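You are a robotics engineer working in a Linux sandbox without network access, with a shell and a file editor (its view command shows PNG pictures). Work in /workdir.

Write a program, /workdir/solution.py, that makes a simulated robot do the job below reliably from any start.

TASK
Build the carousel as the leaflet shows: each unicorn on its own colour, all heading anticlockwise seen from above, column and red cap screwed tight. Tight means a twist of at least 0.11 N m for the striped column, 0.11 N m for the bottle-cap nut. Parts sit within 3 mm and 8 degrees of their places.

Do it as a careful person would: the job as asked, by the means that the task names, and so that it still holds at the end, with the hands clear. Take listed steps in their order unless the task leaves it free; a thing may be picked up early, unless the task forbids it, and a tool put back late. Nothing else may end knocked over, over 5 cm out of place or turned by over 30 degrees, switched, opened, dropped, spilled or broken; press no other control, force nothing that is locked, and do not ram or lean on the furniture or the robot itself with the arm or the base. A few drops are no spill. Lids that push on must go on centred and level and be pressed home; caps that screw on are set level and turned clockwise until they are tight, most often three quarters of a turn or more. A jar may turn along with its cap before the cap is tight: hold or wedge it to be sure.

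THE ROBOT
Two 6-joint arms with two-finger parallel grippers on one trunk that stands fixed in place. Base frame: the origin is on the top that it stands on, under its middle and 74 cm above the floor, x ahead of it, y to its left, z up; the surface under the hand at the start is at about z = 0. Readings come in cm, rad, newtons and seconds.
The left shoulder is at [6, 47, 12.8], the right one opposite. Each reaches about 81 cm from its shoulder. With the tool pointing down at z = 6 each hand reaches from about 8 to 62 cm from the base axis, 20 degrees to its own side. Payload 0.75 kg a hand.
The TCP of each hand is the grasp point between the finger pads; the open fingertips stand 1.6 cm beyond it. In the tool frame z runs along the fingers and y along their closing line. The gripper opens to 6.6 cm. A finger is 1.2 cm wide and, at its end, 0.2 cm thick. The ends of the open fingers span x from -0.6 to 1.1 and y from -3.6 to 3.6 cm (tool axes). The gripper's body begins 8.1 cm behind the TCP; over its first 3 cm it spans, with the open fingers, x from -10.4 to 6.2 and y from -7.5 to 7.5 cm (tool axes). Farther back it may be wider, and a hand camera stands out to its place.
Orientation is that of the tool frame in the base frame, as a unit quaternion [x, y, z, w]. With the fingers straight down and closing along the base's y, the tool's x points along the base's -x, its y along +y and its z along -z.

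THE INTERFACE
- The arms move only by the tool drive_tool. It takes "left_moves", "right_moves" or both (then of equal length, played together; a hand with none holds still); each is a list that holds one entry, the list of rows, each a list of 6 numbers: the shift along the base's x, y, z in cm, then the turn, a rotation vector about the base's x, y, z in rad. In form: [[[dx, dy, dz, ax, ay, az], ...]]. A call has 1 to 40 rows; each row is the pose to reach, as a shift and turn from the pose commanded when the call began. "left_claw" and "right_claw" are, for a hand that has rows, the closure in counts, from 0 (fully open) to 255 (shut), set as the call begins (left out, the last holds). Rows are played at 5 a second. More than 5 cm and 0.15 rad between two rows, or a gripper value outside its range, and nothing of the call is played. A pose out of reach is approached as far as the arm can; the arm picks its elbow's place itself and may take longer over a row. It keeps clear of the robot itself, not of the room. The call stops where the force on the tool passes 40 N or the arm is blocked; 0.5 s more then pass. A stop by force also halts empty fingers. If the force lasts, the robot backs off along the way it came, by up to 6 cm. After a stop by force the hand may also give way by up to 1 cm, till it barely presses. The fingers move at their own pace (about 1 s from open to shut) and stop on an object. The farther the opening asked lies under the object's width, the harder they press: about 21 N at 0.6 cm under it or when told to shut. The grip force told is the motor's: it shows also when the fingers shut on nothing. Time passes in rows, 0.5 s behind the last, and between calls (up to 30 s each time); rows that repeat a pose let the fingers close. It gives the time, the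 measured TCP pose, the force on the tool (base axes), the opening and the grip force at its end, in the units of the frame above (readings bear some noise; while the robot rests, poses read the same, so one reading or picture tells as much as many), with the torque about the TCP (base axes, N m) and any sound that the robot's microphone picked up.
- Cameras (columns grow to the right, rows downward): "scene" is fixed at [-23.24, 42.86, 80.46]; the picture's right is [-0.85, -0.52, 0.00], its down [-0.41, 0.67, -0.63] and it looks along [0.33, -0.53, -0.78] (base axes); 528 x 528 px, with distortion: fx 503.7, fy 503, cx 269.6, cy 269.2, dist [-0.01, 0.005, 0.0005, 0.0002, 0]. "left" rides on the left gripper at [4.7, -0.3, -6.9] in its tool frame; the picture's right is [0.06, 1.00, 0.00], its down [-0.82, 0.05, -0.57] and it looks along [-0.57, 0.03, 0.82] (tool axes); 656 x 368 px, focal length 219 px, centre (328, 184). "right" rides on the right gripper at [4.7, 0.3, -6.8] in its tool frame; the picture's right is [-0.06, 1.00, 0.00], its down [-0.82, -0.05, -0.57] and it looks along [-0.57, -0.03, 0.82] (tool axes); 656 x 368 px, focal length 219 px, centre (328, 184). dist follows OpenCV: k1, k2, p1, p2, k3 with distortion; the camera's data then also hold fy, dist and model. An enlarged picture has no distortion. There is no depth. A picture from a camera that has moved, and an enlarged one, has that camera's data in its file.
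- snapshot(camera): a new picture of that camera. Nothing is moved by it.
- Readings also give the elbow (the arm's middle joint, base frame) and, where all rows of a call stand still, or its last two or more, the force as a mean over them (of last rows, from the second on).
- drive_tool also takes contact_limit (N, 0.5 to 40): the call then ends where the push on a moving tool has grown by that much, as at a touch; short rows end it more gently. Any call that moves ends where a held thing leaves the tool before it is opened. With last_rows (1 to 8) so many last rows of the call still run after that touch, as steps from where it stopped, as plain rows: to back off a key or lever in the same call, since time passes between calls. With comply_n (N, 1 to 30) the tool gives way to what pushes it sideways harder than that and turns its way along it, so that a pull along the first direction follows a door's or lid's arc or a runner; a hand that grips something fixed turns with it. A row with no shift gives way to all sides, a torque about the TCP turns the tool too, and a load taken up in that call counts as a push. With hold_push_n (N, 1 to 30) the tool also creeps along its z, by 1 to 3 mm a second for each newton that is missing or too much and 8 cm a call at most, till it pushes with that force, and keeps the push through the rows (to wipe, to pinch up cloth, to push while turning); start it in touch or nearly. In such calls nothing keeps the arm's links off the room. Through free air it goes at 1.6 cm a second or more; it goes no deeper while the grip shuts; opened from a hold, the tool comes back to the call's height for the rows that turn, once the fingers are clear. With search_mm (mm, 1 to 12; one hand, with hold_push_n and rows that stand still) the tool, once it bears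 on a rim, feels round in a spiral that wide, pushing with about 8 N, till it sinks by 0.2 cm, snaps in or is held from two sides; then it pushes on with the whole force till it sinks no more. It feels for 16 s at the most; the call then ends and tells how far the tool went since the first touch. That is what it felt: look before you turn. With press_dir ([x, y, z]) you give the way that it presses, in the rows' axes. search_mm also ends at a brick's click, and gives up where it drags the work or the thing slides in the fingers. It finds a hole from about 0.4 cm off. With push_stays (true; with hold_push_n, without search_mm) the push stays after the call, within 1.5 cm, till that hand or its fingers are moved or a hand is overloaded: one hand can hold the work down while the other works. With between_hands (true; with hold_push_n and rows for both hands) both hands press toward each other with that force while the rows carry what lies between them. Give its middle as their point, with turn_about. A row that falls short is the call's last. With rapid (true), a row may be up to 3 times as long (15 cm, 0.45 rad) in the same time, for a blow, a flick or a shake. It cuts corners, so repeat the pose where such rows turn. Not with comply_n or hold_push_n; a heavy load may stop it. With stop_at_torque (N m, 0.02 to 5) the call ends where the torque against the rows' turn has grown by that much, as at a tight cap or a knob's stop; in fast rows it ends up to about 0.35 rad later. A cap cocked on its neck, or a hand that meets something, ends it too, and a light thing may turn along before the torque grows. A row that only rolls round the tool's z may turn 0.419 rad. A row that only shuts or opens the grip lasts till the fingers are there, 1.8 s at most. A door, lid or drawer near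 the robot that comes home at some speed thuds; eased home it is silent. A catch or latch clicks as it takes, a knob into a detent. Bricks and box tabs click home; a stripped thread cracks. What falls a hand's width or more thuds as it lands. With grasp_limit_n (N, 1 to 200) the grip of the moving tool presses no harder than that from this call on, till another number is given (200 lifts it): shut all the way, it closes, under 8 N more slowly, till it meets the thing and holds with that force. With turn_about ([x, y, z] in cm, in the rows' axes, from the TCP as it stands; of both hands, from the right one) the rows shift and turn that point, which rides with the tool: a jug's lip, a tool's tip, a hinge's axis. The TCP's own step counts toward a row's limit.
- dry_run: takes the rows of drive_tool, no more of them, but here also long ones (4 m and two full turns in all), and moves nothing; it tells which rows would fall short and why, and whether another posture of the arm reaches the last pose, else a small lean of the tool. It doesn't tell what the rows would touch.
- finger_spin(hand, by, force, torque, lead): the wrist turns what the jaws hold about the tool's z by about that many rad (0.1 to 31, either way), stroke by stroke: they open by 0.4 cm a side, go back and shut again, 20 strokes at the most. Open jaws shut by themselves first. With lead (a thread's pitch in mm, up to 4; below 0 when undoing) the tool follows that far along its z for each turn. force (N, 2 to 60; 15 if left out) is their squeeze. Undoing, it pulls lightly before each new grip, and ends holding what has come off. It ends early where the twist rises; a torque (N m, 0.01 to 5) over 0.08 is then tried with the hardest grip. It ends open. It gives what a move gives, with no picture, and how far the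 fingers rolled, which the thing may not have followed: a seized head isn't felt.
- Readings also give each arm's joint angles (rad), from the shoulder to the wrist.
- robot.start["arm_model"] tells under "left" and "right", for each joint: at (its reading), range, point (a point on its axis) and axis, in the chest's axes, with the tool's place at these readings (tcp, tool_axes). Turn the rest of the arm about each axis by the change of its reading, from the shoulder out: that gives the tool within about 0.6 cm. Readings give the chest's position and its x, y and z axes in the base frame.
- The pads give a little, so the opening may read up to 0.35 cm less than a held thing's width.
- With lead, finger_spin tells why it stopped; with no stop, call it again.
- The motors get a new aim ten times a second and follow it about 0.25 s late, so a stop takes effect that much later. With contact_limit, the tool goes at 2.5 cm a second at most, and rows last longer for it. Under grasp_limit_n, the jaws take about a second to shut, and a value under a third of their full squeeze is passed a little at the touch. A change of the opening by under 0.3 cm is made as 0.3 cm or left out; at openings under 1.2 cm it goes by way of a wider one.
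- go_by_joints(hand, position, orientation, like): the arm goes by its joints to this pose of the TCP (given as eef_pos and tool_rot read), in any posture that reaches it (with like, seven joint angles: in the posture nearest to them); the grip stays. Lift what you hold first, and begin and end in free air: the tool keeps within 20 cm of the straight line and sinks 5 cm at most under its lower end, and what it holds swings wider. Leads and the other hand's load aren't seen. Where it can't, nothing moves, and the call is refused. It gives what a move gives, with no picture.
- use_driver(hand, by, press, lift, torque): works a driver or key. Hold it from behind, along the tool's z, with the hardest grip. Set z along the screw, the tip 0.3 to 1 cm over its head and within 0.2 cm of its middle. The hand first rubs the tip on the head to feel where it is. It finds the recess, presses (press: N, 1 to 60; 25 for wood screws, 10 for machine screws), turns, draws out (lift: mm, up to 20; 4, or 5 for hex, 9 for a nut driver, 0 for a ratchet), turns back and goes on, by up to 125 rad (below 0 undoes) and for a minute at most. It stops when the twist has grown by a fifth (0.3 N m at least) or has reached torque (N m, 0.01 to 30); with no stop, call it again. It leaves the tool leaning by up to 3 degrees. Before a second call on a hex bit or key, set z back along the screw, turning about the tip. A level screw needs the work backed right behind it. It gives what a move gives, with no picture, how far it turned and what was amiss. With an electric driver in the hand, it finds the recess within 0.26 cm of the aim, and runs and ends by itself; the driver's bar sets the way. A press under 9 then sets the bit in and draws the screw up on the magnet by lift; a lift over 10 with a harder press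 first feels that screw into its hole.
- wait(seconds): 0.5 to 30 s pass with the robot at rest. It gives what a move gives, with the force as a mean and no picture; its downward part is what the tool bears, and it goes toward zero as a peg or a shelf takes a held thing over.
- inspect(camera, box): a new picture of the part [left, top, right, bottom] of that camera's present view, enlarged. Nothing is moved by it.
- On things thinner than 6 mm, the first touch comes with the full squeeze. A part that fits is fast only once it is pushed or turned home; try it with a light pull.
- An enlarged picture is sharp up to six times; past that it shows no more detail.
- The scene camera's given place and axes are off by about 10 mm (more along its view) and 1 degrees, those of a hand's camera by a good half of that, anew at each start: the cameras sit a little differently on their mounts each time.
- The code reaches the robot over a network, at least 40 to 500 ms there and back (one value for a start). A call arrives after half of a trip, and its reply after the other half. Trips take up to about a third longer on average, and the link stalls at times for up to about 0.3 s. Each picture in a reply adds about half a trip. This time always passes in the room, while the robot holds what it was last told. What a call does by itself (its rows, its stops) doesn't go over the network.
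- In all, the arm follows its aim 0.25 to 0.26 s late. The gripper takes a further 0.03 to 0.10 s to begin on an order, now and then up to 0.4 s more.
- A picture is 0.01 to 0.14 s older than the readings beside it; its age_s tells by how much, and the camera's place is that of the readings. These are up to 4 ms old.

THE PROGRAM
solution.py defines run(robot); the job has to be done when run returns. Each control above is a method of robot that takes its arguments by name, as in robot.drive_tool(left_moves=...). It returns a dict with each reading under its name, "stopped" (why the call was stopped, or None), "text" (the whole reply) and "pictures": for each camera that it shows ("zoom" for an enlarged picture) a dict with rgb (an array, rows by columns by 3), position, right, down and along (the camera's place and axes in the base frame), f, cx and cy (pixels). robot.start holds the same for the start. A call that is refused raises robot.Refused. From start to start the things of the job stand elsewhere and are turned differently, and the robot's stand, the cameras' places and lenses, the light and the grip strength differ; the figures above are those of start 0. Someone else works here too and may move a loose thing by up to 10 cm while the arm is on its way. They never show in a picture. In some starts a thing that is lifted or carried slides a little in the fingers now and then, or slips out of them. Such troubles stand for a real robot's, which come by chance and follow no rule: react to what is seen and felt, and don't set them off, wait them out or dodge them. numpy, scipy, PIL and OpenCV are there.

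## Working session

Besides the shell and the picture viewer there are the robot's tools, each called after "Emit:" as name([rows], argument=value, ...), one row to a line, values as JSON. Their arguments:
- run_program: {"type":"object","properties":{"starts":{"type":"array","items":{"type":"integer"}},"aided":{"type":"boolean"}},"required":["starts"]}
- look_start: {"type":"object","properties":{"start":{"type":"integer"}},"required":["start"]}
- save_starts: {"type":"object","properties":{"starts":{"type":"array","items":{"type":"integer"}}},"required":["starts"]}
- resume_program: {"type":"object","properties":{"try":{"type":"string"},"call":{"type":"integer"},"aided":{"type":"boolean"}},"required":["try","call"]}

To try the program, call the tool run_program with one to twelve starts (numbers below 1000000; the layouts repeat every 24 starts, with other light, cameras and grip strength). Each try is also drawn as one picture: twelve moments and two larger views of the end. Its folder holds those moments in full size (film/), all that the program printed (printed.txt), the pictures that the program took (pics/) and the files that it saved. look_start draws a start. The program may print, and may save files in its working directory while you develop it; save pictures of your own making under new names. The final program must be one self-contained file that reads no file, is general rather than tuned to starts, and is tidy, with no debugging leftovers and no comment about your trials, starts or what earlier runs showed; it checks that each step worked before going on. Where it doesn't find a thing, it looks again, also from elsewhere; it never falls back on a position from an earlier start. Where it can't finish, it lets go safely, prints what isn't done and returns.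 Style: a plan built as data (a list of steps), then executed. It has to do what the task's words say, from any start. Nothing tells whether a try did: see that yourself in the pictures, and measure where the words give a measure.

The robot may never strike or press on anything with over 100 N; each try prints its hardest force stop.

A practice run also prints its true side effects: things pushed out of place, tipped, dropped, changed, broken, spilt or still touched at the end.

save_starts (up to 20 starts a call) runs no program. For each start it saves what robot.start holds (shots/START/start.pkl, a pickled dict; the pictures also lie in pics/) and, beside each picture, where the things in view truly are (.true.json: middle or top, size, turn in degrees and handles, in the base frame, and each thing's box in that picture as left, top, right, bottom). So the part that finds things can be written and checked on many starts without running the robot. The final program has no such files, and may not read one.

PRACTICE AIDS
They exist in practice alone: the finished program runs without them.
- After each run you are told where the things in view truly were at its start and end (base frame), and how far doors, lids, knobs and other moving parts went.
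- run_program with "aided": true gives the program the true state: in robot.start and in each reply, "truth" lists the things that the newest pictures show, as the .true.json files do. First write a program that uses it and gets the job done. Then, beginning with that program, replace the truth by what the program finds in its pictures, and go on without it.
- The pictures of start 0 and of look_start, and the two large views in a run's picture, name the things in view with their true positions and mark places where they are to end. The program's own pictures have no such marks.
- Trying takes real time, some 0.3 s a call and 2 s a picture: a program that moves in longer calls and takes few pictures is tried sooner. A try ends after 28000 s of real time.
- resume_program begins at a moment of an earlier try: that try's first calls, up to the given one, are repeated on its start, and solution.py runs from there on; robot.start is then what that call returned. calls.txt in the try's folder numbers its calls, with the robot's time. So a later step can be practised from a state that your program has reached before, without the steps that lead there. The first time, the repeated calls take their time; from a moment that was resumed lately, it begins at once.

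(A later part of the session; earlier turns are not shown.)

```bash
cd /workdir/s; cat f_job.py g_plan.py
```

```text
# ---------------------------------------------------------------- taking and placing

TIGHT = .11  # N m


class Job(Cell):
    """The moves that build the carousel."""

    def __init__(self, robot):
        super().__init__(robot)
        self.part, self.origin, self.watcher = None, None, None  # the part at hand, where it was taken from, who watches

    def seat(self, part):
        """Where the part belongs."""
        if part in self.unicorns:
            return self.deck.T @ self.deck.slot(part.colour)
        return self.base.T @ pose(part.level * UP)

    def entry(self, part):
        """How far above its seat the part begins to engage."""
        if part in self.unicorns:
            return SLOT_TOP - .4
        return (7.6 if part.level < 7.6 else self.column.level + 12.4) - part.level

    def height(self, part):
        """How far the part is above its seat."""
        return part.place[2] - self.seat(part)[2, 3]

    def marks(self, part):
        """The parts of the carousel by which the seat of this one is found."""
        if part in self.unicorns:
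            return [self.deck]
        return {self.column: [self.base, self.deck], self.canopy: [self.deck, self.column],
                self.cap: [self.canopy, self.column]}.get(part, [self.base])

    # ------------------------------------------------------------ choosing

    def settings(self, arm, part, grip):
        """The part's poses at its seat that the hand can serve with this grip, best first, each after its mark."""
        room, seat, choices = self.gauge(arm, part.width + 1.2, [part], False), self.seat(part), []
        for T in [seat] if part.flat else [seat @ yawed(yaw) for yaw in range(0, 360, 15)]:
            tool = T @ inv(grip)
            q = arm.solve(raised(tool, self.entry(part) + 1.5))
            if q is not None and arm.solve(tool, q) is not None and room(tool) > .2:
                choices.append((arm.ease(q) + min(room(tool), 2), T))
        return sorted(choices, key=lambda choice: -choice[0])

    def choose_grasp(self, arm, part):
        """The best tool pose for taking the part, in the part's frame, after a mark for how good it is."""
        room, best, setting = self.gauge(arm, part.width + 1.6, [part], False), (-9, None), {}
        for grasp in part.grasps():
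            T = part.T @ grasp
            gap = min(room(T), room(raised(T, 3)))
            q = arm.solve(T) if gap > .15 else None
            if q is not None and arm.solve(raised(T, 7), q) is not None:
                kind = tuple(np.round((grasp[:3, :3] if part.flat else grasp[2, :3]).ravel(), 2))
                if kind not in setting:
                    setting[kind] = max([mark for mark, _ in self.settings(arm, part, inv(grasp))], default=-20)
                mark = 2 * min(gap, 1.5) + arm.ease(q) + setting[kind] - (180 - tilt_of(T)) / 60
                best = max(best, (mark, grasp), key=lambda choice: choice[0])
        return best

    def choose(self, parts):
        """The mark, hand, part and grasp with which one of these parts is best brought to its seat."""
        choices = [(mark - 3 * ramp(norm(part.place - arm.shoulder), 35, 65), arm, part, grasp) for arm in self.arms for part in parts
                   if norm(part.place - arm.shoulder) < 70 for mark, grasp in [self.choose_grasp(arm, part)] if mark > -9]
        return max(choices, key=lambda choice: choice[0], default=(-9, None, None, None))

    # ------------------------------------------------------------ seeing closely

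    def refit(self, arm, part, reach=.7):
        """Looks at a part that should be near where it is believed to be."""
        view = self.look(arm, part.frame(reach + .5))
        starts = [shifted(part.T, reach * way) for way in (0 * UP, .6 * UP, -.6 * UP, *ring(4) * .8)]
        fit = best_fit([view], self.outline([part], part.T), starts, (.8 * reach, part.slack), reach, .7)
        if fit.share < .5 or fit.support < 12:
            raise Trouble(f'the {part.name} is not where it was')
        part.T = fit.T

    def fit_load(self, arm, views):
        """Finds the load's pose in views that are given in the tool frame. It may have swung between the pads."""
        part, pad = arm.load, pose((.35, 0, 1))
        part.T, grip = arm.tool @ arm.grip, part.squared(arm.grip) if part.flat else arm.grip
        starts = [pad @ pose(turn=(0, angle, 0)) @ inv(pad) @ grip for angle in np.radians([0, -8, 8, -18, 18, -30, 30])]
        fit = best_fit(views, self.outline([part], part.T), starts, part.play, .6, .6)
        if fit.share < .4:
            raise Trouble(f'the {part.name} is not in the hand as it should be')
        arm.grip = fit.T
        part.T = arm.tool @ arm.grip

    def check_load(self, arm):
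        """Sees with the hand's own camera how a round load sits in the fingers."""
        if not arm.load.flat:
            self.fit_load(arm, [self.look(arm, arm.load.frame(1)).moved(inv(arm.tool))])

    def watch(self, arm, points, across, elevations):
        """Puts a hand where its camera sees these points, looking as nearly along the line across as it can."""
        middle, choices = points.mean(0), []
        for yaw in arm.heading(middle) + np.arange(-105, 106, 15):
            for elevation in elevations:
                for distance in (19, 23, 27):
                    poses = [arm.aimed(middle, yaw, elevation, distance, off) for off in (15, 30, 42)]
                    eye = moved(poses[0], arm.lens.T[:3, 3])
                    hidden = np.any([part.hides(moved(inv(part.T), points), moved(inv(part.T), eye), .12)
                                     for part in self.known()], axis=0).mean()
                    mark = min(abs(bearing(yaw) @ across), .9) - 3 * hidden - distance / 50 - abs(elevation - elevations[0]) / 100
                    choices += [(mark - k / 20, T) for k, T in enumerate(poses)]
        for T in self.free(arm, (T for _, T in sorted(choices, key=lambda choice: -choice[0])), 3):
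            return self.travel(arm, T, opening=OPEN)
        raise Trouble(f'the {arm.side} hand finds no place to watch from')

    def register(self, view, parts, at):
        """The move that takes these parts of the carousel to where the view shows them, or None."""
        slack = (.5, (.012, .012, .03 if self.deck in parts else .001))
        starts = [shifted(at, view.T[:3, :3] @ way) for way in (0 * UP, *ring(4) * .7)]
        fit = best_fit([view], self.outline(parts, at), starts, slack, .7, .66)
        return fit.T @ inv(at) if fit.share > .5 and fit.support > 20 else None

    def measure(self, arm):
        """Sees with both hands how the held part stands to its seat."""
        part, marks, views = arm.load, self.marks(arm.load), []
        at, scene = raised(self.seat(part), self.entry(part)), np.r_[marks[0].frame(.3), part.frame(.5)]
        if part not in (self.deck, self.canopy):
            view = self.look(arm, scene)
            move = self.register(view, marks, at)
            if move is not None:
                self.put(self.base, move @ self.base.T)
                at = move @ at
                views.append(view.moved(inv(arm.tool)))
        view = self.look(self.other(arm), scene)
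        move = self.register(view, marks, at)
        if move is None:
            raise Trouble('the carousel is not where it was')
        self.fit_load(arm, views + [view.moved(inv(arm.tool) @ inv(move))])

    def check_seat(self, watcher, part, height=0.):
        """Sees that a part that was let go sits at its seat, or that much above it."""
        marks = self.marks(part)
        self.watch(watcher, moved(part.T, part.skin[::len(part.skin) // 12]), part.T[:3, 1], (25, 35, 15))
        view = self.look(watcher, np.r_[marks[0].frame(.5), part.frame(.5)])
        move = self.register(view, marks, part.T)
        if move is None:
            raise Trouble('the carousel is not where it was')
        self.put(self.base, move @ self.base.T)
        seat = part.T = raised(self.seat(part), height) @ yawed(0 if part.flat else yaw_of(inv(self.base.T) @ part.T))
        slack = (.07, .07, .5), (.05, .05, part.slack[2] / 5)
        fit = best_fit([view], self.outline([part], seat), [raised(seat, z) for z in (0, .4, .9, 1.5)], slack, .4, .65)
        miss = gap_to(seat, fit.T)
        if fit.share < .45 or abs(miss[2]) > .22 or norm(miss[3:5]) > .12:
            part.T = fit.T
            if fit.share < .45 or not part.thread:
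                self.built.remove(part)
            raise Trouble(f'the {part.name} does not sit in its place')

    # ------------------------------------------------------------ moves

    def close(self, arm, part):
        """Shuts the fingers on the part."""
        arm.set_opening(0)
        if not arm.holds(part):
            raise Trouble(f'the fingers missed the {part.name}')
        arm.load, arm.grip, part.held = part, part.squared(inv(arm.tool) @ part.T), True
        part.T = arm.tool @ arm.grip

    def take(self, arm, part, grasp):
        """Brings the fingers round the part, looking at it on the way, and shuts them."""
        self.rest(self.other(arm))
        top = max(part.skin[:, 2].max() - grasp[2, 3] + TIP, 2.5)
        lookouts = [raised(part.T @ grasp @ pose((0, aside, 0)), top + more) for more in (2, 5, .5) for aside in part.asides]
        self.travel(arm, next(self.free(arm, lookouts, 1), lookouts[0]), opening=OPEN)
        self.refit(arm, part)
        arm.slide(raised(part.T @ grasp, top + .5), 1.5, opening=part.width + 1.6)
        arm.settle(raised(part.T @ grasp, 2), .25)
        self.refit(arm, part, .4)
        arm.settle(part.T @ grasp, .15)
        self.close(arm, part)

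    def pick(self, arm, part, grasp):
        """Takes the part and draws it straight up out of whatever it stands in."""
        self.take(arm, part, grasp)
        self.origin = part.T
        arm.play(arm.way_to(raised(arm.tool, 2), pace=.5) + arm.way_to(raised(arm.tool, 5), pace=1.2)[2:])
        self.check_load(arm)

    def let_go(self, arm):
        part, arm.load = arm.load, None
        part.held = False
        arm.set_opening(part.width + 1.6)

    def release(self, arm):
        """Lets go and draws the fingers clear of the part."""
        above = moved(arm.load.T, arm.load.skin)[:, 2].max() - arm.tool[2, 3] + TIP
        self.let_go(arm)
        self.rise(arm, np.clip(above, 2.5, 3.5))

    def rise(self, arm, height):
        """Goes straight up, as far as the arm reaches."""
        paths = (arm.straight(arm.q, raised(arm.tool, share * height), 1.2) for share in (1, .6, .3))
        arm.play(next(filter(None, paths), [arm.q]))

    def bring(self, arm):
        """Carries the load over its seat, and the other hand to where it can watch. Gives the load's turn there."""
        part, watcher = arm.load, self.other(arm)
        self.rest(watcher)
        settings = self.settings(arm, part, arm.grip)
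        if not settings:
            raise Trouble(f'the {arm.side} hand cannot bring the {part.name} to its place')
        turn, hover = inv(self.seat(part)) @ settings[0][1], raised(settings[0][1], self.entry(part) + 1.5)
        self.travel(arm, hover @ inv(arm.grip))
        self.check_load(arm)
        arm.settle(raised(hover, -.5) @ inv(arm.grip), .4)
        points = moved(hover, np.outer([-5.5, -5] if part in (self.deck, self.canopy) else [-1.6, -1, -.5, 0], UP))
        self.watch(watcher, points, arm.tool[:3, 1], (22, 14, 30))
        return turn

    def line_up(self, arm, turn):
        """Brings the load close and straight above its seat."""
        part = arm.load
        for _ in range(5):
            self.measure(arm)
            goal = raised(self.seat(part) @ turn, self.entry(part) + .6)
            miss = gap_to(part.T, goal)
            arm.settle(goal @ inv(arm.grip), .13)
            if norm(miss[:2]) < .3 and norm(miss[3:5]) < .035 and abs(miss[2]) < .6:
                return
        raise Trouble(f'the {part.name} cannot be lined up')

    def insert(self, arm, turn):
        """Lowers the load onto its stud or into its slot. If it lands on the rim, it is lifted and lined up anew."""
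        part = arm.load
        entry = self.entry(part)
        for _ in range(5):
            self.line_up(arm, turn)
            seat = self.seat(part) @ turn
            arm.play(arm.way_to(*(seat @ pose((0, y, entry + z)) @ inv(arm.grip) for y, z in part.feel), pace=.24))
            if self.height(part) < entry - part.bite:
                if not part.thread and not part.flat:
                    arm.slide(raised(seat, -.1) @ inv(arm.grip), .45)
                return
            arm.slide(raised(seat, entry + 1) @ inv(arm.grip), .5)
        raise Trouble(f'the {part.name} does not go on')

    def deck_marks(self, waiting):
        """How well one of the waiting unicorns could be served, for each turn of the deck."""
        deck, marks = self.deck.T, {}
        for angle in range(-90, 91, 15):
            self.put(self.deck, deck @ yawed(angle))
            marks[angle] = self.choose(waiting)[0] - abs(angle) / 150
        self.put(self.deck, deck)
        return marks

    def best_turn(self, arm, hold, marks):
        """The best turn that a hand holding a unicorn at this tool pose can give the deck: mark, angle and path."""
        room, deck, best = self.gauge(arm, 2, [self.deck, *self.unicorns], False), self.deck.T, (-99, 0, [])
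        for way in (-1, 1):
            q, path = None, []
            for angle in way * np.arange(0, 95, 5):
                T = deck @ yawed(angle) @ inv(deck) @ hold
                q = arm.solve(T, q)
                if q is None or room(T) < .4 or arm.solve(raised(T, 4), q) is None:
                    break
                path.append(q)
                if angle in marks:
                    best = max(best, (marks[angle] + arm.ease(q) / 3, angle, list(path)), key=lambda choice: choice[0])
        return best

    def turn_deck(self, arm, marks):
        """Turns the deck by the unicorn in the hand, so that the slot of one that is waiting gets easy to serve."""
        self.rest(self.other(arm))
        _, angle, path = self.best_turn(arm, raised(arm.tool, .4 - self.height(arm.load)), marks)
        if angle:
            arm.play(path)
            self.put(self.deck, self.deck.T @ yawed(angle))

    def make_way(self, waiting, least):
        """Gets the mark for serving one of these parts above the least, if setting a part aside or turning the deck does."""
        for other in self.known(*self.built, *self.unicorns, *self.fixtures, *waiting):
            was, other.T = other.T, None
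            (mark, _, freed, _), other.T = self.choose(waiting), was
            _, arm, _, grasp = self.choose([other]) if mark > least else (0, None, None, None)
            if arm is not None:
                spots = [T @ yawed(yaw) for T in self.bare_spot(arm, other, freed) for yaw in range(0, 360, 45)]
                room = self.gauge(arm, other.width + 1.6, [other], False)
                for T in spots:
                    if room(T @ grasp) > 1.5 and arm.solve(T @ grasp) is not None:
                        self.pick(arm, other, grasp)
                        self.origin = raised(T, -.1)
                        return self.set_down(arm)
        marks = self.deck_marks(waiting) if waiting[0].flat else {}
        choices = [(self.best_turn(arm, part.T @ grasp, marks)[0], arm, part, grasp) for part in self.built if part.flat and marks
                   for arm in self.arms for grasp in part.grasps() if self.gauge(arm, 2, [part], False)(part.T @ grasp) > .4]
        mark, arm, part, grasp = max(choices, key=lambda choice: choice[0], default=(-9, None, None, None))
        if mark > least:
            self.take(arm, part, grasp)
            self.turn_deck(arm, marks)
            self.release(arm)
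            part.T = self.seat(part)
            self.rest(arm)
            self.locate(arm)

    def regrip(self, arm, part):
        """Takes a part that sits on its thread anew, with the wrist turned back."""
        self.let_go(arm)
        arm.wind_back()
        self.refit(arm, part, .8)
        part.T = pose(moved(part.T, part.hold[2] * UP) - part.hold[2] * UP)
        arm.settle(part.T @ part.grasp(yaw_of(arm.tool @ hand_pose((0, 0, 0), 0))), .17)
        self.close(arm, part)
        T = part.T
        self.put(self.base, yawed(yaw_of(self.base.T), part.place * [1, 1, 0]))
        part.T = T

    def take_to_screw(self, part):
        """Takes a part that sits on its thread from straight above, with the hand that reaches best."""
        choices = [(arm.ease(q * [1, 1, 1, 1, 1, 0]) - arm.clockwise * q[5] / 10, arm, part.grasp(yaw)) for arm in self.arms
                   for yaw in range(0, 360, 10) for q in [arm.solve(raised(part.T @ part.grasp(yaw), 3))]
                   if q is not None and abs(q[5]) < ROLL]
        if not choices:
            raise Trouble(f'no hand can turn the {part.name}')
        _, arm, grasp = max(choices, key=lambda choice: choice[0])
        self.take(arm, part, grasp)
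        return arm

    def set_down(self, arm):
        """Puts the load back where it was taken from."""
        part = arm.load
        self.travel(arm, raised(self.origin, 3) @ inv(arm.grip))
        arm.settle(raised(self.origin, 2) @ inv(arm.grip))
        arm.slide(self.origin @ inv(arm.grip), .3)
        self.release(arm)
        part.T = self.origin

    # ------------------------------------------------------------ steps

    def holder(self):
        return next((arm for arm in self.arms if arm.load), None)

    def put_on(self, parts):
        """Takes the best placed of these parts to its seat, or goes on with that."""
        if self.part not in self.built:
            waiting, arm = [part for part in parts if part not in self.built], self.holder()
            if arm is None:
                choice = self.choose(waiting)
                if choice[0] < 0:
                    self.make_way(waiting, choice[0] + 1.5)
                    choice = self.choose(waiting)
                _, arm, self.part, grasp = choice
                if arm is None:
                    self.part = waiting[0]
                    raise Trouble(f'no hand can get at the {self.part.name}')
                self.pick(arm, self.part, grasp)
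            turn = self.bring(arm)
            self.insert(arm, turn)
            self.built.append(self.part)
            if len(waiting) > 1:
                self.turn_deck(arm, self.deck_marks([part for part in waiting if part is not self.part]))
            if self.part is not self.column:
                self.release(arm)
                self.part.T = raised(self.seat(self.part) @ turn, self.part.thread)
                self.rest(arm)
            self.watcher = self.other(arm)
        if not self.holder():
            self.check_seat(self.watcher, self.part, self.part.thread)

    def screw(self, parts):
        """Screws a part down, stroke by stroke, and tightens it."""
        part = self.part = parts[0]
        if part not in self.built:
            self.put_on(parts)
        arm, push = self.holder() or self.take_to_screw(part), .2
        self.rest(self.other(arm))
        for _ in range(14):
            seated = arm.spin(part.place * [1, 1, 0], push)
            self.regrip(arm, part)
            if seated and arm.wring(part.place * [1, 1, 0], push + .15, TIGHT + .09) > TIGHT + .07:
                self.release(arm)
                self.rest(arm)
                part.T = self.seat(part)
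                return self.check_seat(self.other(arm), part)
            push = min(push + .15 * seated, .5)
        raise Trouble(f'the {part.name} does not get tight')

    def clear_up(self, _):
        for arm in self.arms:
            self.rest(arm)

    def get_clear(self):
        """Frees both hands and takes them to rest. A part that is carried stays in the hand."""
        for arm in self.arms:
            arm.anchor()
            if arm.load and (arm.load in self.built or not arm.holds(arm.load)):
                self.let_go(arm)
            elif not arm.load and arm.opening < 3.2:
                arm.set_opening(arm.opening + 1.6)
            if self.gauge(arm, arm.opening)(arm.tool) < 2.5:
                self.rise(arm, 6)
        for arm in sorted(self.arms, key=lambda arm: -arm.tool[2, 3] if not arm.load else 0):
            self.rest(arm)

    def recover(self):
        """After a mishap: gets clear, and looks where the carousel and the part at hand are now."""
        self.get_clear()
        if self.part is not None:
            free = [arm for arm in self.arms if not arm.load]
            arm = min(free, key=lambda arm: norm(self.part.place - arm.shoulder))
            self.locate(arm)
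            if self.part not in self.built and not self.holder():
                self.find_again(arm, self.part)

    def give_up(self):
        """Lets go of everything without a drop."""
        try:
            self.get_clear()
            if self.holder():
                self.set_down(self.holder())
                self.get_clear()
        except Trouble as trouble:
            print(f'The hands could not be cleared: {trouble}.')


# ---------------------------------------------------------------- the plan

UNICORNS = [f'{colour} unicorn' for colour in COLOURS]
ATTEMPTS = 5

# What is to be done, the step that does it, and the parts that it is about.
PLAN = [('finding the base', Job.calibrate, []),
        ('finding the parts', Job.survey, ['deck', 'canopy', 'column', *UNICORNS, 'cap', 'spacer']),
        ('spacer on the stud', Job.put_on, ['spacer']),
        ('deck on the spacer', Job.put_on, ['deck']),
        ('column on the stud', Job.put_on, ['column']),
        ('column screwed tight', Job.screw, ['column']),
        *[(f'{nth} unicorn on its colour', Job.put_on, UNICORNS) for nth in ('first', 'second', 'third', 'fourth', 'fifth')],
        ('canopy on the column', Job.put_on, ['canopy']),
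        ('cap on the stud', Job.put_on, ['cap']),
        ('cap screwed tight', Job.screw, ['cap']),
        ('hands clear', Job.clear_up, [])]


def carry_out(job, step, names):
    """Does one step, again after each mishap. Tells whether it worked."""
    job.part = None
    for attempt in range(ATTEMPTS):
        try:
            if attempt:
                job.recover()
            step(job, [part for part in job.parts if part.name in names])
            return True
        except Trouble as trouble:
            print(f'Trouble: {trouble}.')
    return False


def run(robot):
    job = Job(robot)
    for n, (_, step, names) in enumerate(PLAN):
        if not carry_out(job, step, names):
            job.give_up()
            print('Not done:', '; '.join(goal for goal, _, _ in PLAN[n:]))
            return
    print('The carousel is built.')
```

```bash
cd /workdir/s; cat dev.py; cd ../w; cat lb.py vv.py ev.py stats.py strokes.py
```

```text
# ================================================================ development only
import pickle, time, traceback, sys, base64, zlib
SHOTS, CELL, FITS, CALLS, STATES, STEP = [], [], [], [0], {}, [0]
LOG = open('log.txt', 'w')
def log(*a):
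    print(f'{now():.0f} c{CALLS[0]}', *a, file=LOG, flush=True)
def now():
    return CELL[0].arms[0].readings['time'] if CELL else 0
def r2(x, n=2):
    return np.round(np.asarray(x, float), n).tolist()
def show(T):
    return 'None' if T is None else f'{r2(T[:3,3])} yaw {yaw_of(T):.1f} tilt {r2(np.degrees(T[:2,2]),1)}'
def showgap(g):
    return f'{r2(g[:3])} {r2(np.degrees(g[3:]),1)}'
def force(a):
    return f"F {r2(a.reading('wrist_force'), 1)} M {r2(a.reading('wrist_torque'))} open {a.opening}"
_look = Cell.look
def _look2(self, arm, at=None):
    v = _look(self, arm, at)
    SHOTS.append(dict(rgb=v.image.clip(0, 255).astype(np.uint8), f=v.focal, c=v.centre, T=v.T, lens=arm.lens.T, q=v.q, side=arm.side, opening=arm.opening,
                      covered=np.packbits(v.covered), tag=sys._getframe(1).f_code.co_name, truth=arm.readings.get('truth'), time=arm.readings['time'],
                      flaws=arm.flaws.copy(), tool=arm.tool, parts={p.name: p.T for p in self.parts}, held=[p.name for p in self.parts if p.held],
                      built=[p.name for p in self.built], call=CALLS[0]))
    v.n = len(SHOTS) - 1
    return v
Cell.look = _look2
_init = Cell.__init__
def _init2(self, robot):
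    _init(self, robot); CELL[:] = [self]
Cell.__init__ = _init2
def save(robot):
    pickle.dump(dict(shots=SHOTS, prof=PROF['log'], states=STATES, start={k: v for k, v in robot.start.items() if k != 'pictures'}), open('shots.pkl', 'wb'))
def trace(cls, name, after=None):
    inner = getattr(cls, name)
    def outer(self, *a, **k):
        try:
            r = inner(self, *a, **k)
        except Trouble as t:
            log(name, 'FAILED', t, lastfits())
            raise
        text = after(self, r, *a, **k) if after else ''
        if text is not None:
            log(name, text)
        return r
    setattr(cls, name, outer)
_fit = Fit.__init__
def _fit2(self, views, outline, guess, *a, **k):
    _fit(self, views, outline, guess, *a, **k)
    FITS.append((self.merit, f'[#{",".join(str(getattr(v, "n", "")) for v in views)} sh {self.share:.2f} sup {self.support:.0f} d {showgap(gap_to(guess, self.T))}]'))
Fit.__init__ = _fit2
def lastfits():
    r = f'{len(FITS)}x' + max(FITS)[1] if FITS else ''; FITS.clear()
    return r
TN = {'spacer': 'spacer', 'cap': 'nut', 'deck': 'carousel deck', 'canopy': 'striped canopy', 'column': 'column', 'base': 'carousel base'}
def truly(part):
    name = TN.get(part.name) or part.colour + ' carousel'
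    for s in SHOTS[:-3:-1]:
        for x in s['truth'] or []:
            if name in x['name']:
                return f"TRUE {x['centre']} {x['yaw']} {x.get('tilt')}"
    return ''
trace(Job, 'refit', lambda s, r, arm, part, *a: f'{part.name} {lastfits()}')
trace(Job, 'register', lambda s, r, *a: f'{r is not None} {lastfits()}')
trace(Job, 'measure', lambda s, r, arm: f'{lastfits()} off {showgap(gap_to(s.seat(arm.load), arm.load.T))}')
trace(Job, 'take', lambda s, r, arm, part, g: f'{arm.side} {part.name} grip {r2(arm.grip[:3, 3])} {r2(arm.grip[:3, 2])} {force(arm)}')
trace(Job, 'watch', lambda s, r, arm, *a: f'{r2(arm.tool[:3, 3], 1)} {r2(arm.tool[:3, 2])}')
trace(Job, 'check_load', lambda s, r, arm: None if arm.load.flat else f'{lastfits()} part {show(arm.load.T)} {truly(arm.load)}')
trace(Job, 'insert', lambda s, r, arm, *a: f'{showgap(gap_to(s.seat(arm.load), arm.load.T))} {force(arm)}')
trace(Job, 'line_up', lambda s, r, arm, *a: '')
trace(Arm, 'wring', lambda s, r, *a: r2(r))
trace(Arm, 'spin', lambda s, r, *a: f'{r} {r2(s.q[5])}')
trace(Arm, 'find_mount', lambda s, r: f'{r:.2f} {r2(s.lens.T[:3, 3])} {lastfits()[:0]}')
trace(Cell, 'find_base', lambda s, r, v: f'{lastfits()}')
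trace(Cell, 'adjust', lambda s, r, v: f'{r2(r, 1)}' if len(v) % 4 == 0 else None)
trace(Cell, 'search', lambda s, r, views, part, *a: f'{part.name} {len(views)} {r2(r[:2])} {show(r[2])} {lastfits()[:0]}' if part.T is not None or r[0] > .25 else None)
trace(Job, 'choose', lambda s, r, parts: None if sys._getframe(2).f_code.co_name in ('deck_marks', 'make_way') else f'{r[0]:.1f} {r[1] and r[1].side} {r[2] and r[2].name}')
trace(Job, 'turn_deck', lambda s, r, arm, *a: f'deck {show(s.deck.T)} {force(arm)}')
trace(Job, 'regrip', lambda s, r, arm, part: f'{show(part.T)} {truly(part)}')
trace(Job, 'check_seat', lambda s, r, arm, part, *a: f'{part.name} {lastfits()} {show(part.T)} {truly(part)} base {truly(s.base)}')
trace(Job, 'make_way')
trace(Job, 'set_down', lambda s, r, arm: show(s.origin))
trace(Cell, 'travel', lambda *a, **k: None)
_settle = Arm.settle
def _settle2(self, T, *a, **k):
    n = CALLS[0]; r = _settle(self, T, *a, **k)
    log(f'settle n{CALLS[0] - n} {showgap(gap_to(T, self.tool))}')
    return r
Arm.settle = _settle2
PROF = dict(cpu=time.process_time(), log=[])
_call = Arm.call
def _call2(self, control, **k):
    CALLS[0] += 1
    w, t, cpu = time.time(), self.readings['time'], time.process_time() - PROF['cpu']
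    try:
        r = _call(self, control, **k)
    except Trouble as trouble:
        CALLS[0] -= 1
        log('REFUSED', control, trouble)
        raise
    PROF['cpu'] = time.process_time()
    stack = [f.name for f in traceback.extract_stack()[1:-1]]
    PROF['log'].append((control, time.time() - w, self.readings['time'] - t, cpu, stack))
    if r.get('stopped') or 'thud' in r.get('text', '') or 'crack' in r.get('text', ''):
        log('STOPPED', self.side, [s for s in stack if s not in ('outer', '_settle2')][-5:], r.get('stopped'), force(self), [l for l in r['text'].split('\n') if 'thud' in l or 'crack' in l])
    return r
Arm.call = _call2
def mark(c, label, recover=False):
    name = lambda p: p and p.name
    own = {k: (('part', v.name) if isinstance(v, Part) else ('arm', v.side) if isinstance(v, Arm) else ('plain', v))
           for k, v in vars(c).items() if k not in BASIC}
    STATES[CALLS[0]] = pickle.loads(pickle.dumps(dict(parts={p.name: p.T for p in c.parts}, built=[p.name for p in c.built], step=STEP[0], recover=recover, own=own,
                arms=[dict(flaws=a.flaws, lens=a.lens.T, focal=a.lens.focal, tint=a.tint, load=name(a.load), grip=a.grip, aim=a.aim, trim=a.trim) for a in c.arms])))
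    log(f'== {label}')
BASIC = 'arms base deck canopy column unicorns cap spacer parts fixtures built'.split()
_carry = carry_out
def carry_out(job, step, names):
    mark(job, PLAN[STEP[0]][0])
    r = _carry(job, step, names)
    STEP[0] += 1
    return r
_recover = Job.recover
def _recover2(self, *a):
    mark(self, 'recover', True)
    return _recover(self, *a)
Job.recover = _recover2
_print = print
def print(*a, **k):
    if 'file' not in k:
        log('PRINT', *a)
        a = (f'{now():.0f} c{CALLS[0]} s{STEP[0]}',) + a
    _print(*a, **k)
def resumed(robot):
    """a job with the state that RES holds"""
    start, st, n = pickle.loads(base64.b64decode(RES))
    class R:
        def __getattr__(s, k): return getattr(robot, k)
    r = R(); r.__dict__['start'] = dict(start, **{k: v for k, v in robot.start.items() if k not in ('pictures', 'arm_model')})
    r.start['pictures'] = {h: dict(rgb=np.zeros((368, 656, 3), np.uint8), f=219, cx=328, cy=184, position=[0, 0, 0], right=[1, 0, 0], down=[0, 1, 0], along=[0, 0, 1]) for h in ('left', 'right')}
    c = Job(r); by = {p.name: p for p in c.parts}
    for k, T in st['parts'].items(): by[k].T = T
    c.built = [by[k] for k in st['built']]
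    for a, d in zip(c.arms, st['arms']):
        a.flaws, a.lens.T, a.tint, a.load, a.grip = d['flaws'], d['lens'], d['tint'], d['load'] and by[d['load']], d['grip']
        a.lens.focal, a.aim, a.trim = d['focal'], d['aim'], d['trim']
        if a.load: a.load.held = True
    for k, (kind, v) in st.get('own', {}).items():
        setattr(c, k, by[v] if kind == 'part' else c.arms[v == 'right'] if kind == 'arm' else v)
    CALLS[0], STEP[0] = n, st.get('step', 0)
    return c, r, st
_run = run
def run(robot):
    w = time.time()
    try:
        if 'RES' in globals():
            c, robot, st = resumed(robot)
            if 'experiment' in globals():
                experiment(c)
            else:
                if st.get('recover'):
                    part = c.part
                    try:
                        c.recover()
                        PLAN[STEP[0]][1](c, [p for p in c.parts if p.name in PLAN[STEP[0]][2]])
                        STEP[0] += 1
                    except Trouble as t:
                        print('Trouble', t); return
                while STEP[0] < min(len(PLAN), globals().get('UNTIL', 99)) and carry_out(c, *PLAN[STEP[0]][1:]):
                    pass
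        else:
            _run(robot)
    except Exception:
        log(traceback.format_exc())
        print(traceback.format_exc()[-300:])
    finally:
        save(robot)
        print(f'wall {time.time() - w:.0f}')
import os,sys,pickle,glob
os.chdir('/workdir/w')
for f in sorted(glob.glob('/workdir/s/[a-z]_*.py')): exec(compile(open(f).read(),f,'exec'))
from ld import load,sheet
def r2(x,n=2): return np.round(np.asarray(x,float),n).tolist()
def show(T): return f'{r2(T[:3,3])} yaw {yaw_of(T):.1f} tilt {r2(np.degrees(T[:2,2]),1)}'
def view_of(s):
    if 'position' in s: return View(s)
    v=View.__new__(View); v.image=s['rgb'].astype(np.float32); v.focal=s['f']; v.centre=s['c']; v.T=s['T']; v.maps={}
    v.covered=np.unpackbits(s['covered'])[:v.image[...,0].size].reshape(v.image.shape[:2]); v.q=s.get('q'); return v
def truth(L,name):
    if isinstance(L,dict): L=L['start']['truth']
    return [x for x in L if name in x['name']][0]
def draw(view,outline,T,k=1,mask=False,reach=3):
    im=view.image.copy()
    if mask: im[view.covered>0]=im[view.covered>0]*.6+[0,0,80]
    im=cv2.resize(im.clip(0,255).astype(np.uint8),None,fx=k,fy=k,interpolation=cv2.INTER_CUBIC)
    if outline is None: return im
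    E=outline(view.eye(T))
    dot=lambda u,c,r:cv2.circle(im,tuple(np.round(((u+.5)*k-.5)*16).astype(int)),r,c,-1,cv2.LINE_AA,4)
    for e in E:
        for u in view.project(moved(T,e.X[e.shown])):
            if np.abs(u).max()<5000: dot(u,(255,0,0),14)
    for u in find_edges(view,E,T,reach)[0][1]: dot(u,(0,255,0),10)
    return im
class Stub:
    def __init__(s,D,k=0):
        s.start=dict(D['start'],pictures=pickle.load(open(f'/workdir/shots/{k}/start.pkl','rb'))['pictures'])
def cell_of(D):
    c=Cell(Stub(D))
    for a in c.arms:
        sh=[s for s in D['shots'] if s['side']==a.side]
        if sh: a.lens.T=sh[-1]['lens']; a.flaws=sh[-1]['flaws']
    return c
def load2(d): return pickle.load(open(f'/workdir/runs/{d}/shots2.pkl','rb'))
TN={'spacer':'spacer','cap':'nut','deck':'carousel deck','canopy':'striped canopy','column':'column','base':'carousel base'}
def true_pose(D,part):
    t=truth(D,TN.get(part.name) or part.colour+' carousel'); c=np.array(t['centre']); h=t['size'][2]
    return yawed(t['yaw']-90*(part.name=='deck'),c-[0,0,h/2]),t
def job_of(D,s=None):
    c=Job(Stub(D)); s=s or D['shots'][-1]
    for p in c.parts: p.T=s["parts"][p.name]; p.held=p.name in s.get('held',[])
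    c.built=[part_of(c,n) for n in s.get('built',['base'])]
    return c
def part_of(c,name): return [p for p in c.parts if p.name.startswith(name)][0]
def overlay(D,i,names,mask=True,k=1,reach=.6):
    """fits each named part alone and draws it"""
    s=D['shots'][i]; c=job_of(D,s); v=view_of(s); E=[]; txt=str(i)
    for n in names:
        p=part_of(c,n); o=c.outline([p],p.T); f=Fit([v],o,p.T,(.5,p.slack),reach); txt+=f' {n} {f.share:.2f} {f.support:.0f}'
        E+=[e.moved(f.T) for e in o(v.eye(f.T))]
    return draw(v,lambda e:E,pose(),k,mask),txt
exec(open('/workdir/w/lb.py').read())
# vv.py scale cols run/idx[:names] ...
ims=[]; L=[]; DD={}
for a in sys.argv[3:]:
    r,_,a=a.partition('/'); i,_,n=a.partition(':')
    if r not in DD: DD[r]=load(os.path.basename(sorted(glob.glob(f'/workdir/runs/{r}' if '_' in r else f'/workdir/runs/*_start{r}'))[-1]))
    D=DD[r]
    if n: im,t=overlay(D,int(i),n.split(','),mask=False)
    else: im,t=D['shots'][int(i)]['rgb'],i
    ims.append(im); L.append(r+'/'+t)
sheet(ims,'a.png',int(sys.argv[2]),float(sys.argv[1]),L)
exec(open('/workdir/w/lb.py').read())
# errors of the last estimate of load - seat, against the truth
def tr(s,p):
    t=[x for x in s['truth'] or [] if (TN.get(p.name) or p.colour+' carousel') in x['name']]
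    return t[0] if t else None
def runs(pat):
    for d in sorted(glob.glob(f'/workdir/runs/{pat}')):
        yield d[-2:],load(os.path.basename(d))
def stub_arms(c,D,i):
    pass
if __name__=='__main__':
  for k,D in runs(sys.argv[1]):
    S=D['shots']
    for i,s in enumerate(S[:-1]):
        if s['tag']=='measure' and s['held'] and sys.argv[2] in s['held'][0] and s['opening']>6:
            c=job_of(D,s); p=part_of(c,s['held'][0]); t=tr(s,p); col=tr(s,c.column) or tr(s,c.base)
            v=view_of(s); look=unit((p.place-v.T[:3,3])*[1,1,0]); side=np.cross(UP,look)
            at=raised(c.seat(p),c.entry(p)); mv=c.register(v,c.marks(p),at)
            if mv is None or t is None or col is None: print(k,i,'none'); continue
            v=v.moved(inv(mv)); out=[]
            f=Fit([v],c.outline([p],p.T),p.T,(.35,(.06,.06,.03)),.6)
            mid=moved(f.T,[0,0,t['size'][2]/2])-moved(c.base.T,[0,0,12.7]); true=np.array(t['centre'])-col['centre']
            pri=moved(p.T,[0,0,t['size'][2]/2])-moved(c.base.T,[0,0,12.7])
            e=mid-true; e0=pri-true
            print(k,i,'true',r2(true[:2],1),'prior err depth %.2f side %.2f'%(e0@look,e0@side),'| err depth %.2f side %.2f z %.2f'%(e@look,e@side,e[2]),'sh %.2f'%f.share,'spread',r2(f.spread[:3]),'eye',r2(v.T[2,3]-p.place[2],1),r2(norm((v.T[:3,3]-p.place)[:2]),1))
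import sys,glob,re
for f in sorted(glob.glob(f'/workdir/runs/{sys.argv[1]}_*/log.txt')):
    out=[]; n=m=0; name=''
    for l in open(f):
        w=l.split()
        if len(w)<3: continue
        if w[2]=='take' and w[3]!='FAILED': name=w[4]
        if w[2]=='line_up': n+=1
        if w[2]=='measure': m+=1
        if w[2]=='insert': out.append(f'{name}:{n}/{m}'+('F' if w[3]=='FAILED' else '')); n=m=0
    print(f.split('/')[-2][-2:],' '.join(out))
exec(open('/workdir/w/lb.py').read())
for d in sorted(glob.glob(f'/workdir/runs/{sys.argv[1]}_*')):
    D=load(os.path.basename(d)); out={}
    for s in D['shots']:
        if s['tag']=='refit' and s['truth']:
            for n in ('cap','column'):
                if n in s['built'] and not any(x in s['built'] for x in (['pink unicorn','green unicorn','yellow unicorn','purple unicorn','blue unicorn'] if n=='column' else [])) and s['opening']>3 and s['tool'][2,3]>12 and norm((s['tool'][:3,3]-s['parts']['base'][:3,3])[:2])<2:
                    t={k:[x for x in s['truth'] if TN[k] in x['name']] for k in (n,'base','column')}
                    if t[n]: out.setdefault(n,[]).append(f"{t[n][0]['centre'][2]}/{t[n][0]['yaw']:.0f}/"+(f"b{t['base'][0]['yaw']:.0f}" if t['base'] else '')+(f"c{t['column'][0]['yaw']:.0f}" if t['column'] and n=='cap' else ''))
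    for n,v in out.items(): print(d[-2:],n,len(v),' '.join(v))
```

```bash
cd /workdir/w; python3 stats.py 043; python3 strokes.py 043; for d in ../runs/043_*; do echo == $d; grep -E "PRINT" $d/log.txt | cut -c1-150; done
```

```text
25 spacer:1/1 deck:1/1 column:1/1
27 spacer:1/1 deck:1/1 column:1/2 pink:1/2 green:1/1 yellow:1/1 purple:1/2 blue:1/1 canopy:1/1 cap:1/1
28 spacer:1/1
30 spacer:1/1 deck:1/2 column:1/2 green:1/1 purple:1/1 yellow:2/3 pink:3/4 blue:1/1 canopy:1/2 cap:1/2
32 spacer:1/2 deck:1/2 column:1/2
35 spacer:1/1 deck:1/1 column:1/2 green:1/1 pink:1/1 purple:1/2 yellow:1/1 blue:3/4 canopy:1/1 cap:1/2
37 spacer:1/1 deck:1/1 column:1/1 green:1/2 yellow:1/1 pink:1/1 blue:1/2 purple:1/1 canopy:5/8 cap:1/2
41 spacer:1/2 deck:1/1 column:1/2 pink:1/1 purple:1/2 yellow:1/1 green:1/1 blue:1/1F blue:2/2F blue:1/1 canopy:1/2 cap:1/2
43 spacer:1/2 deck:1/2 column:1/1 pink:1/1 blue:4/6 green:4/7 yellow:1/2 purple:1/1 canopy:1/1 cap:1/2
44 spacer:1/1 deck:1/2 column:1/2 yellow:1/2 purple:1/2 pink:1/1 green:1/2 blue:1/1 canopy:1/1
46 spacer:1/1 deck:1/2 column:1/2 yellow:1/2 blue:1/1 green:1/1 purple:1/1 pink:1/1 canopy:4/8
47 spacer:1/2 deck:1/2 column:1/2 pink:1/2 green:1/1
25 column 6 13.2/-58/b-73 13.1/-18/b-73 13.0/24/b-73 12.8/67/b-73 12.7/108/b-73 12.7/100/b-73
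27 column 6 13.2/-61/b174 13.1/-23/b173 13.0/19/b173 12.8/62/b173 12.7/107/b172 12.7/81/b172
27 cap 13 19.1/-164/b172c78 19.1/-164/b172c78 19.1/-118/b50c-44 19.0/-78/b155c62 19.0/-38/b-65c-158 18.9/2/b110c16 18.9/42/b-120c146 18.9/81/b38c-55 18.8/120/b-154c112 18.8/161/b3c-91 18.8/-159/b110c16 18.7/-119/b-101c164 18.7/-140/b-101c163
30 column 9 13.2/-57/b26 13.1/-17/b25 13.0/23/b23 12.8/66/b22 12.7/108/b20 12.7/78/b20 12.7/73/b20 12.7/73/b20 12.7/67/b20
30 cap 11 19.1/-109/b20c66 19.1/-109/b20c66 19.1/-76/b-137c-90 19.0/-37/b7c53 19.0/3/b139c-175 18.9/43/b-36c10 18.9/83/b128c174 18.8/123/b-37c9 18.8/163/b138c-176 18.7/-157/b-30c17 18.7/-167/b-33c15
32 column 15 13.2/-67/b111 13.2/-27/b-126 13.1/14/b64 13.1/53/b142 13.0/94/b-33 13.0/135/b130 13.0/175/b-124 12.9/-144/b61 12.9/-104/b-168 12.8/-64/b41 12.8/-24/b125 12.8/16/b-130 12.8/56/b-49 12.8/97/b86 12.8/97/b86
35 column 6 13.2/-54/b-25 13.1/-15/b-25 13.0/25/b-25 12.8/67/b-26 12.7/109/b-26 12.7/83/b-26
35 cap 12 19.1/-157/b-26c79 19.1/-157/b-26c79 19.1/-113/b169c-86 19.0/-72/b-68c37 19.0/-33/b129c-126 18.9/8/b-79c26 18.9/47/b71c176 18.9/87/b-100c5 18.8/127/b54c159 18.8/166/b-140c-35 18.7/-154/b-19c86 18.7/-158/b-19c85
37 column 6 13.2/-57/b-106 13.1/-17/b-106 13.0/24/b-106 12.8/66/b-106 12.7/108/b-106 12.7/100/b-106
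37 cap 11 19.1/-119/b-106c95 19.1/-119/b-106c95 19.1/-78/b113c-47 19.0/-38/b-76c124 19.0/3/b133c-27 18.9/43/b-87c113 18.9/84/b39c-121 18.8/124/b-162c38 18.8/164/b-32c168 18.8/-157/b131c-29 18.7/-102/b-55c143
41 column 6 13.2/-53/b-129 13.1/-14/b-129 13.0/27/b-130 12.8/68/b-131 12.7/110/b-130 12.7/86/b-130
41 cap 12 19.1/-97/b-131c81 19.1/-97/b-131c81 19.1/-52/b89c-59 19.0/-12/b-111c100 19.0/27/b54c-94 18.9/67/b-136c76 18.9/108/b36c-112 18.8/148/b-166c46 18.8/-172/b-28c-176 18.8/-131/b128c-21 18.7/-91/b-83c126 18.7/-103/b-81c125
43 column 6 13.2/-60/b-6 13.1/-21/b-6 12.9/20/b-6 12.8/62/b-6 12.7/103/b-6 12.7/98/b-6
43 cap 13 19.1/109/b-6c94 19.1/109/b-6c94 19.1/153/b-143c-43 19.0/-167/b30c131 19.0/-128/b-154c-53 18.9/-86/b59c160 18.9/-46/b-151c-50 18.8/-6/b54c154 18.8/33/b-121c-21 18.7/75/b0c100 18.7/71/b0c96 18.7/1/b-52c43 18.7/-120/b-53c45
44 column 6 13.2/-71/b169 13.1/-29/b168 13.0/13/b168 12.8/53/b167 12.7/94/b167 12.7/82/b167
46 column 10 13.2/-68/b157 13.2/-28/b-83 13.1/14/b-83 13.0/54/b-83 12.8/94/b-83 12.7/134/b-82 12.7/123/b-82 12.7/117/b-82 12.7/117/b-82 12.7/118/b-82
47 column 6 13.2/111/b99 13.1/153/b98 12.9/-165/b99 12.8/-123/b99 12.7/-82/b99 12.7/-91/b99
== ../runs/043_start25
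511 c206 PRINT Trouble: the green unicorn is not where it was.
545 c222 PRINT Trouble: the green unicorn is not where it was.
578 c238 PRINT Trouble: the green unicorn is not where it was.
615 c255 PRINT Trouble: the green unicorn is not where it was.
649 c271 PRINT Trouble: the green unicorn is not where it was.
660 c276 PRINT Not done: first unicorn on its colour; second unicorn on its colour; third unicorn on its colour; fourth unicorn on its colour; fifth u
660 c276 PRINT wall 1943
== ../runs/043_start27
837 c365 PRINT Trouble: the cap is not where it was.
1182 c522 PRINT The carousel is built.
1182 c522 PRINT wall 4898
== ../runs/043_start28
214 c103 PRINT Trouble: the deck is not in the hand as it should be.
230 c112 PRINT Trouble: the deck is not in the hand as it should be.
247 c121 PRINT Trouble: the deck is not in the hand as it should be.
264 c130 PRINT Trouble: the deck is not in the hand as it should be.
280 c139 PRINT Trouble: the deck is not in the hand as it should be.
308 c153 PRINT Not done: deck on the spacer; column on the stud; column screwed tight; first unicorn on its colour; second unicorn on its colour; thir
308 c153 PRINT wall 1014
== ../runs/043_start30
442 c209 PRINT Trouble: the carousel is not where it was.
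940 c430 PRINT Trouble: the fingers missed the cap.
945 c433 PRINT Trouble: the left arm refused: row 1 steps farther than a row can; nothing moved.
1236 c575 PRINT The carousel is built.
1236 c575 PRINT wall 5199
== ../runs/043_start32
666 c298 PRINT Trouble: the column does not get tight.
691 c310 PRINT Trouble: the left hand cannot reach that far.
705 c317 PRINT Trouble: there is no free way for the left hand.
712 c322 PRINT Trouble: there is no free way for the left hand.
719 c327 PRINT Trouble: there is no free way for the left hand.
721 c329 PRINT Not done: column screwed tight; first unicorn on its colour; second unicorn on its colour; third unicorn on its colour; fourth unicorn 
721 c329 PRINT wall 2361
== ../runs/043_start35
1247 c516 PRINT The carousel is built.
1247 c516 PRINT wall 4993
== ../runs/043_start37
1251 c527 PRINT The carousel is built.
1251 c527 PRINT wall 5027
== ../runs/043_start41
692 c308 PRINT Trouble: the blue unicorn is not where it was.
741 c331 PRINT Trouble: the blue unicorn is not in the hand as it should be.
792 c351 PRINT Trouble: the blue unicorn is not in the hand as it should be.
1205 c541 PRINT The carousel is built.
1205 c541 PRINT wall 4770
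== ../runs/043_start43
1370 c631 PRINT The carousel is built.
1370 c631 PRINT wall 6546
== ../runs/043_start44
789 c361 PRINT Trouble: the carousel is not where it was.
802 c368 PRINT Trouble: the carousel is not where it was.
818 c376 PRINT Trouble: the carousel is not where it was.
834 c384 PRINT Trouble: the carousel is not where it was.
850 c392 PRINT Trouble: the carousel is not where it was.
858 c396 PRINT Not done: canopy on the column; cap on the stud; cap screwed tight; hands clear
858 c396 PRINT wall 2746
== ../runs/043_start46
464 c219 PRINT Trouble: the carousel is not where it was.
942 c421 PRINT Trouble: the canopy does not sit in its place.
959 c430 PRINT Trouble: the deck is nowhere to be seen.
976 c439 PRINT Trouble: the deck is nowhere to be seen.
994 c448 PRINT Trouble: the deck is nowhere to be seen.
1011 c457 PRINT Trouble: the deck is nowhere to be seen.
1017 c460 PRINT Not done: canopy on the column; cap on the stud; cap screwed tight; hands clear
1017 c460 PRINT wall 3590
== ../runs/043_start47
617 c273 PRINT Trouble: the purple unicorn is not where it was.
649 c289 PRINT Trouble: the purple unicorn is not where it was.
686 c307 PRINT Trouble: the purple unicorn is not where it was.
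724 c325 PRINT Trouble: the purple unicorn is not where it was.
762 c343 PRINT Trouble: the purple unicorn is not where it was.
776 c349 PRINT Not done: third unicorn on its colour; fourth unicorn on its colour; fifth unicorn on its colour; canopy on the column; cap on the stud
776 c349 PRINT wall 2429
```

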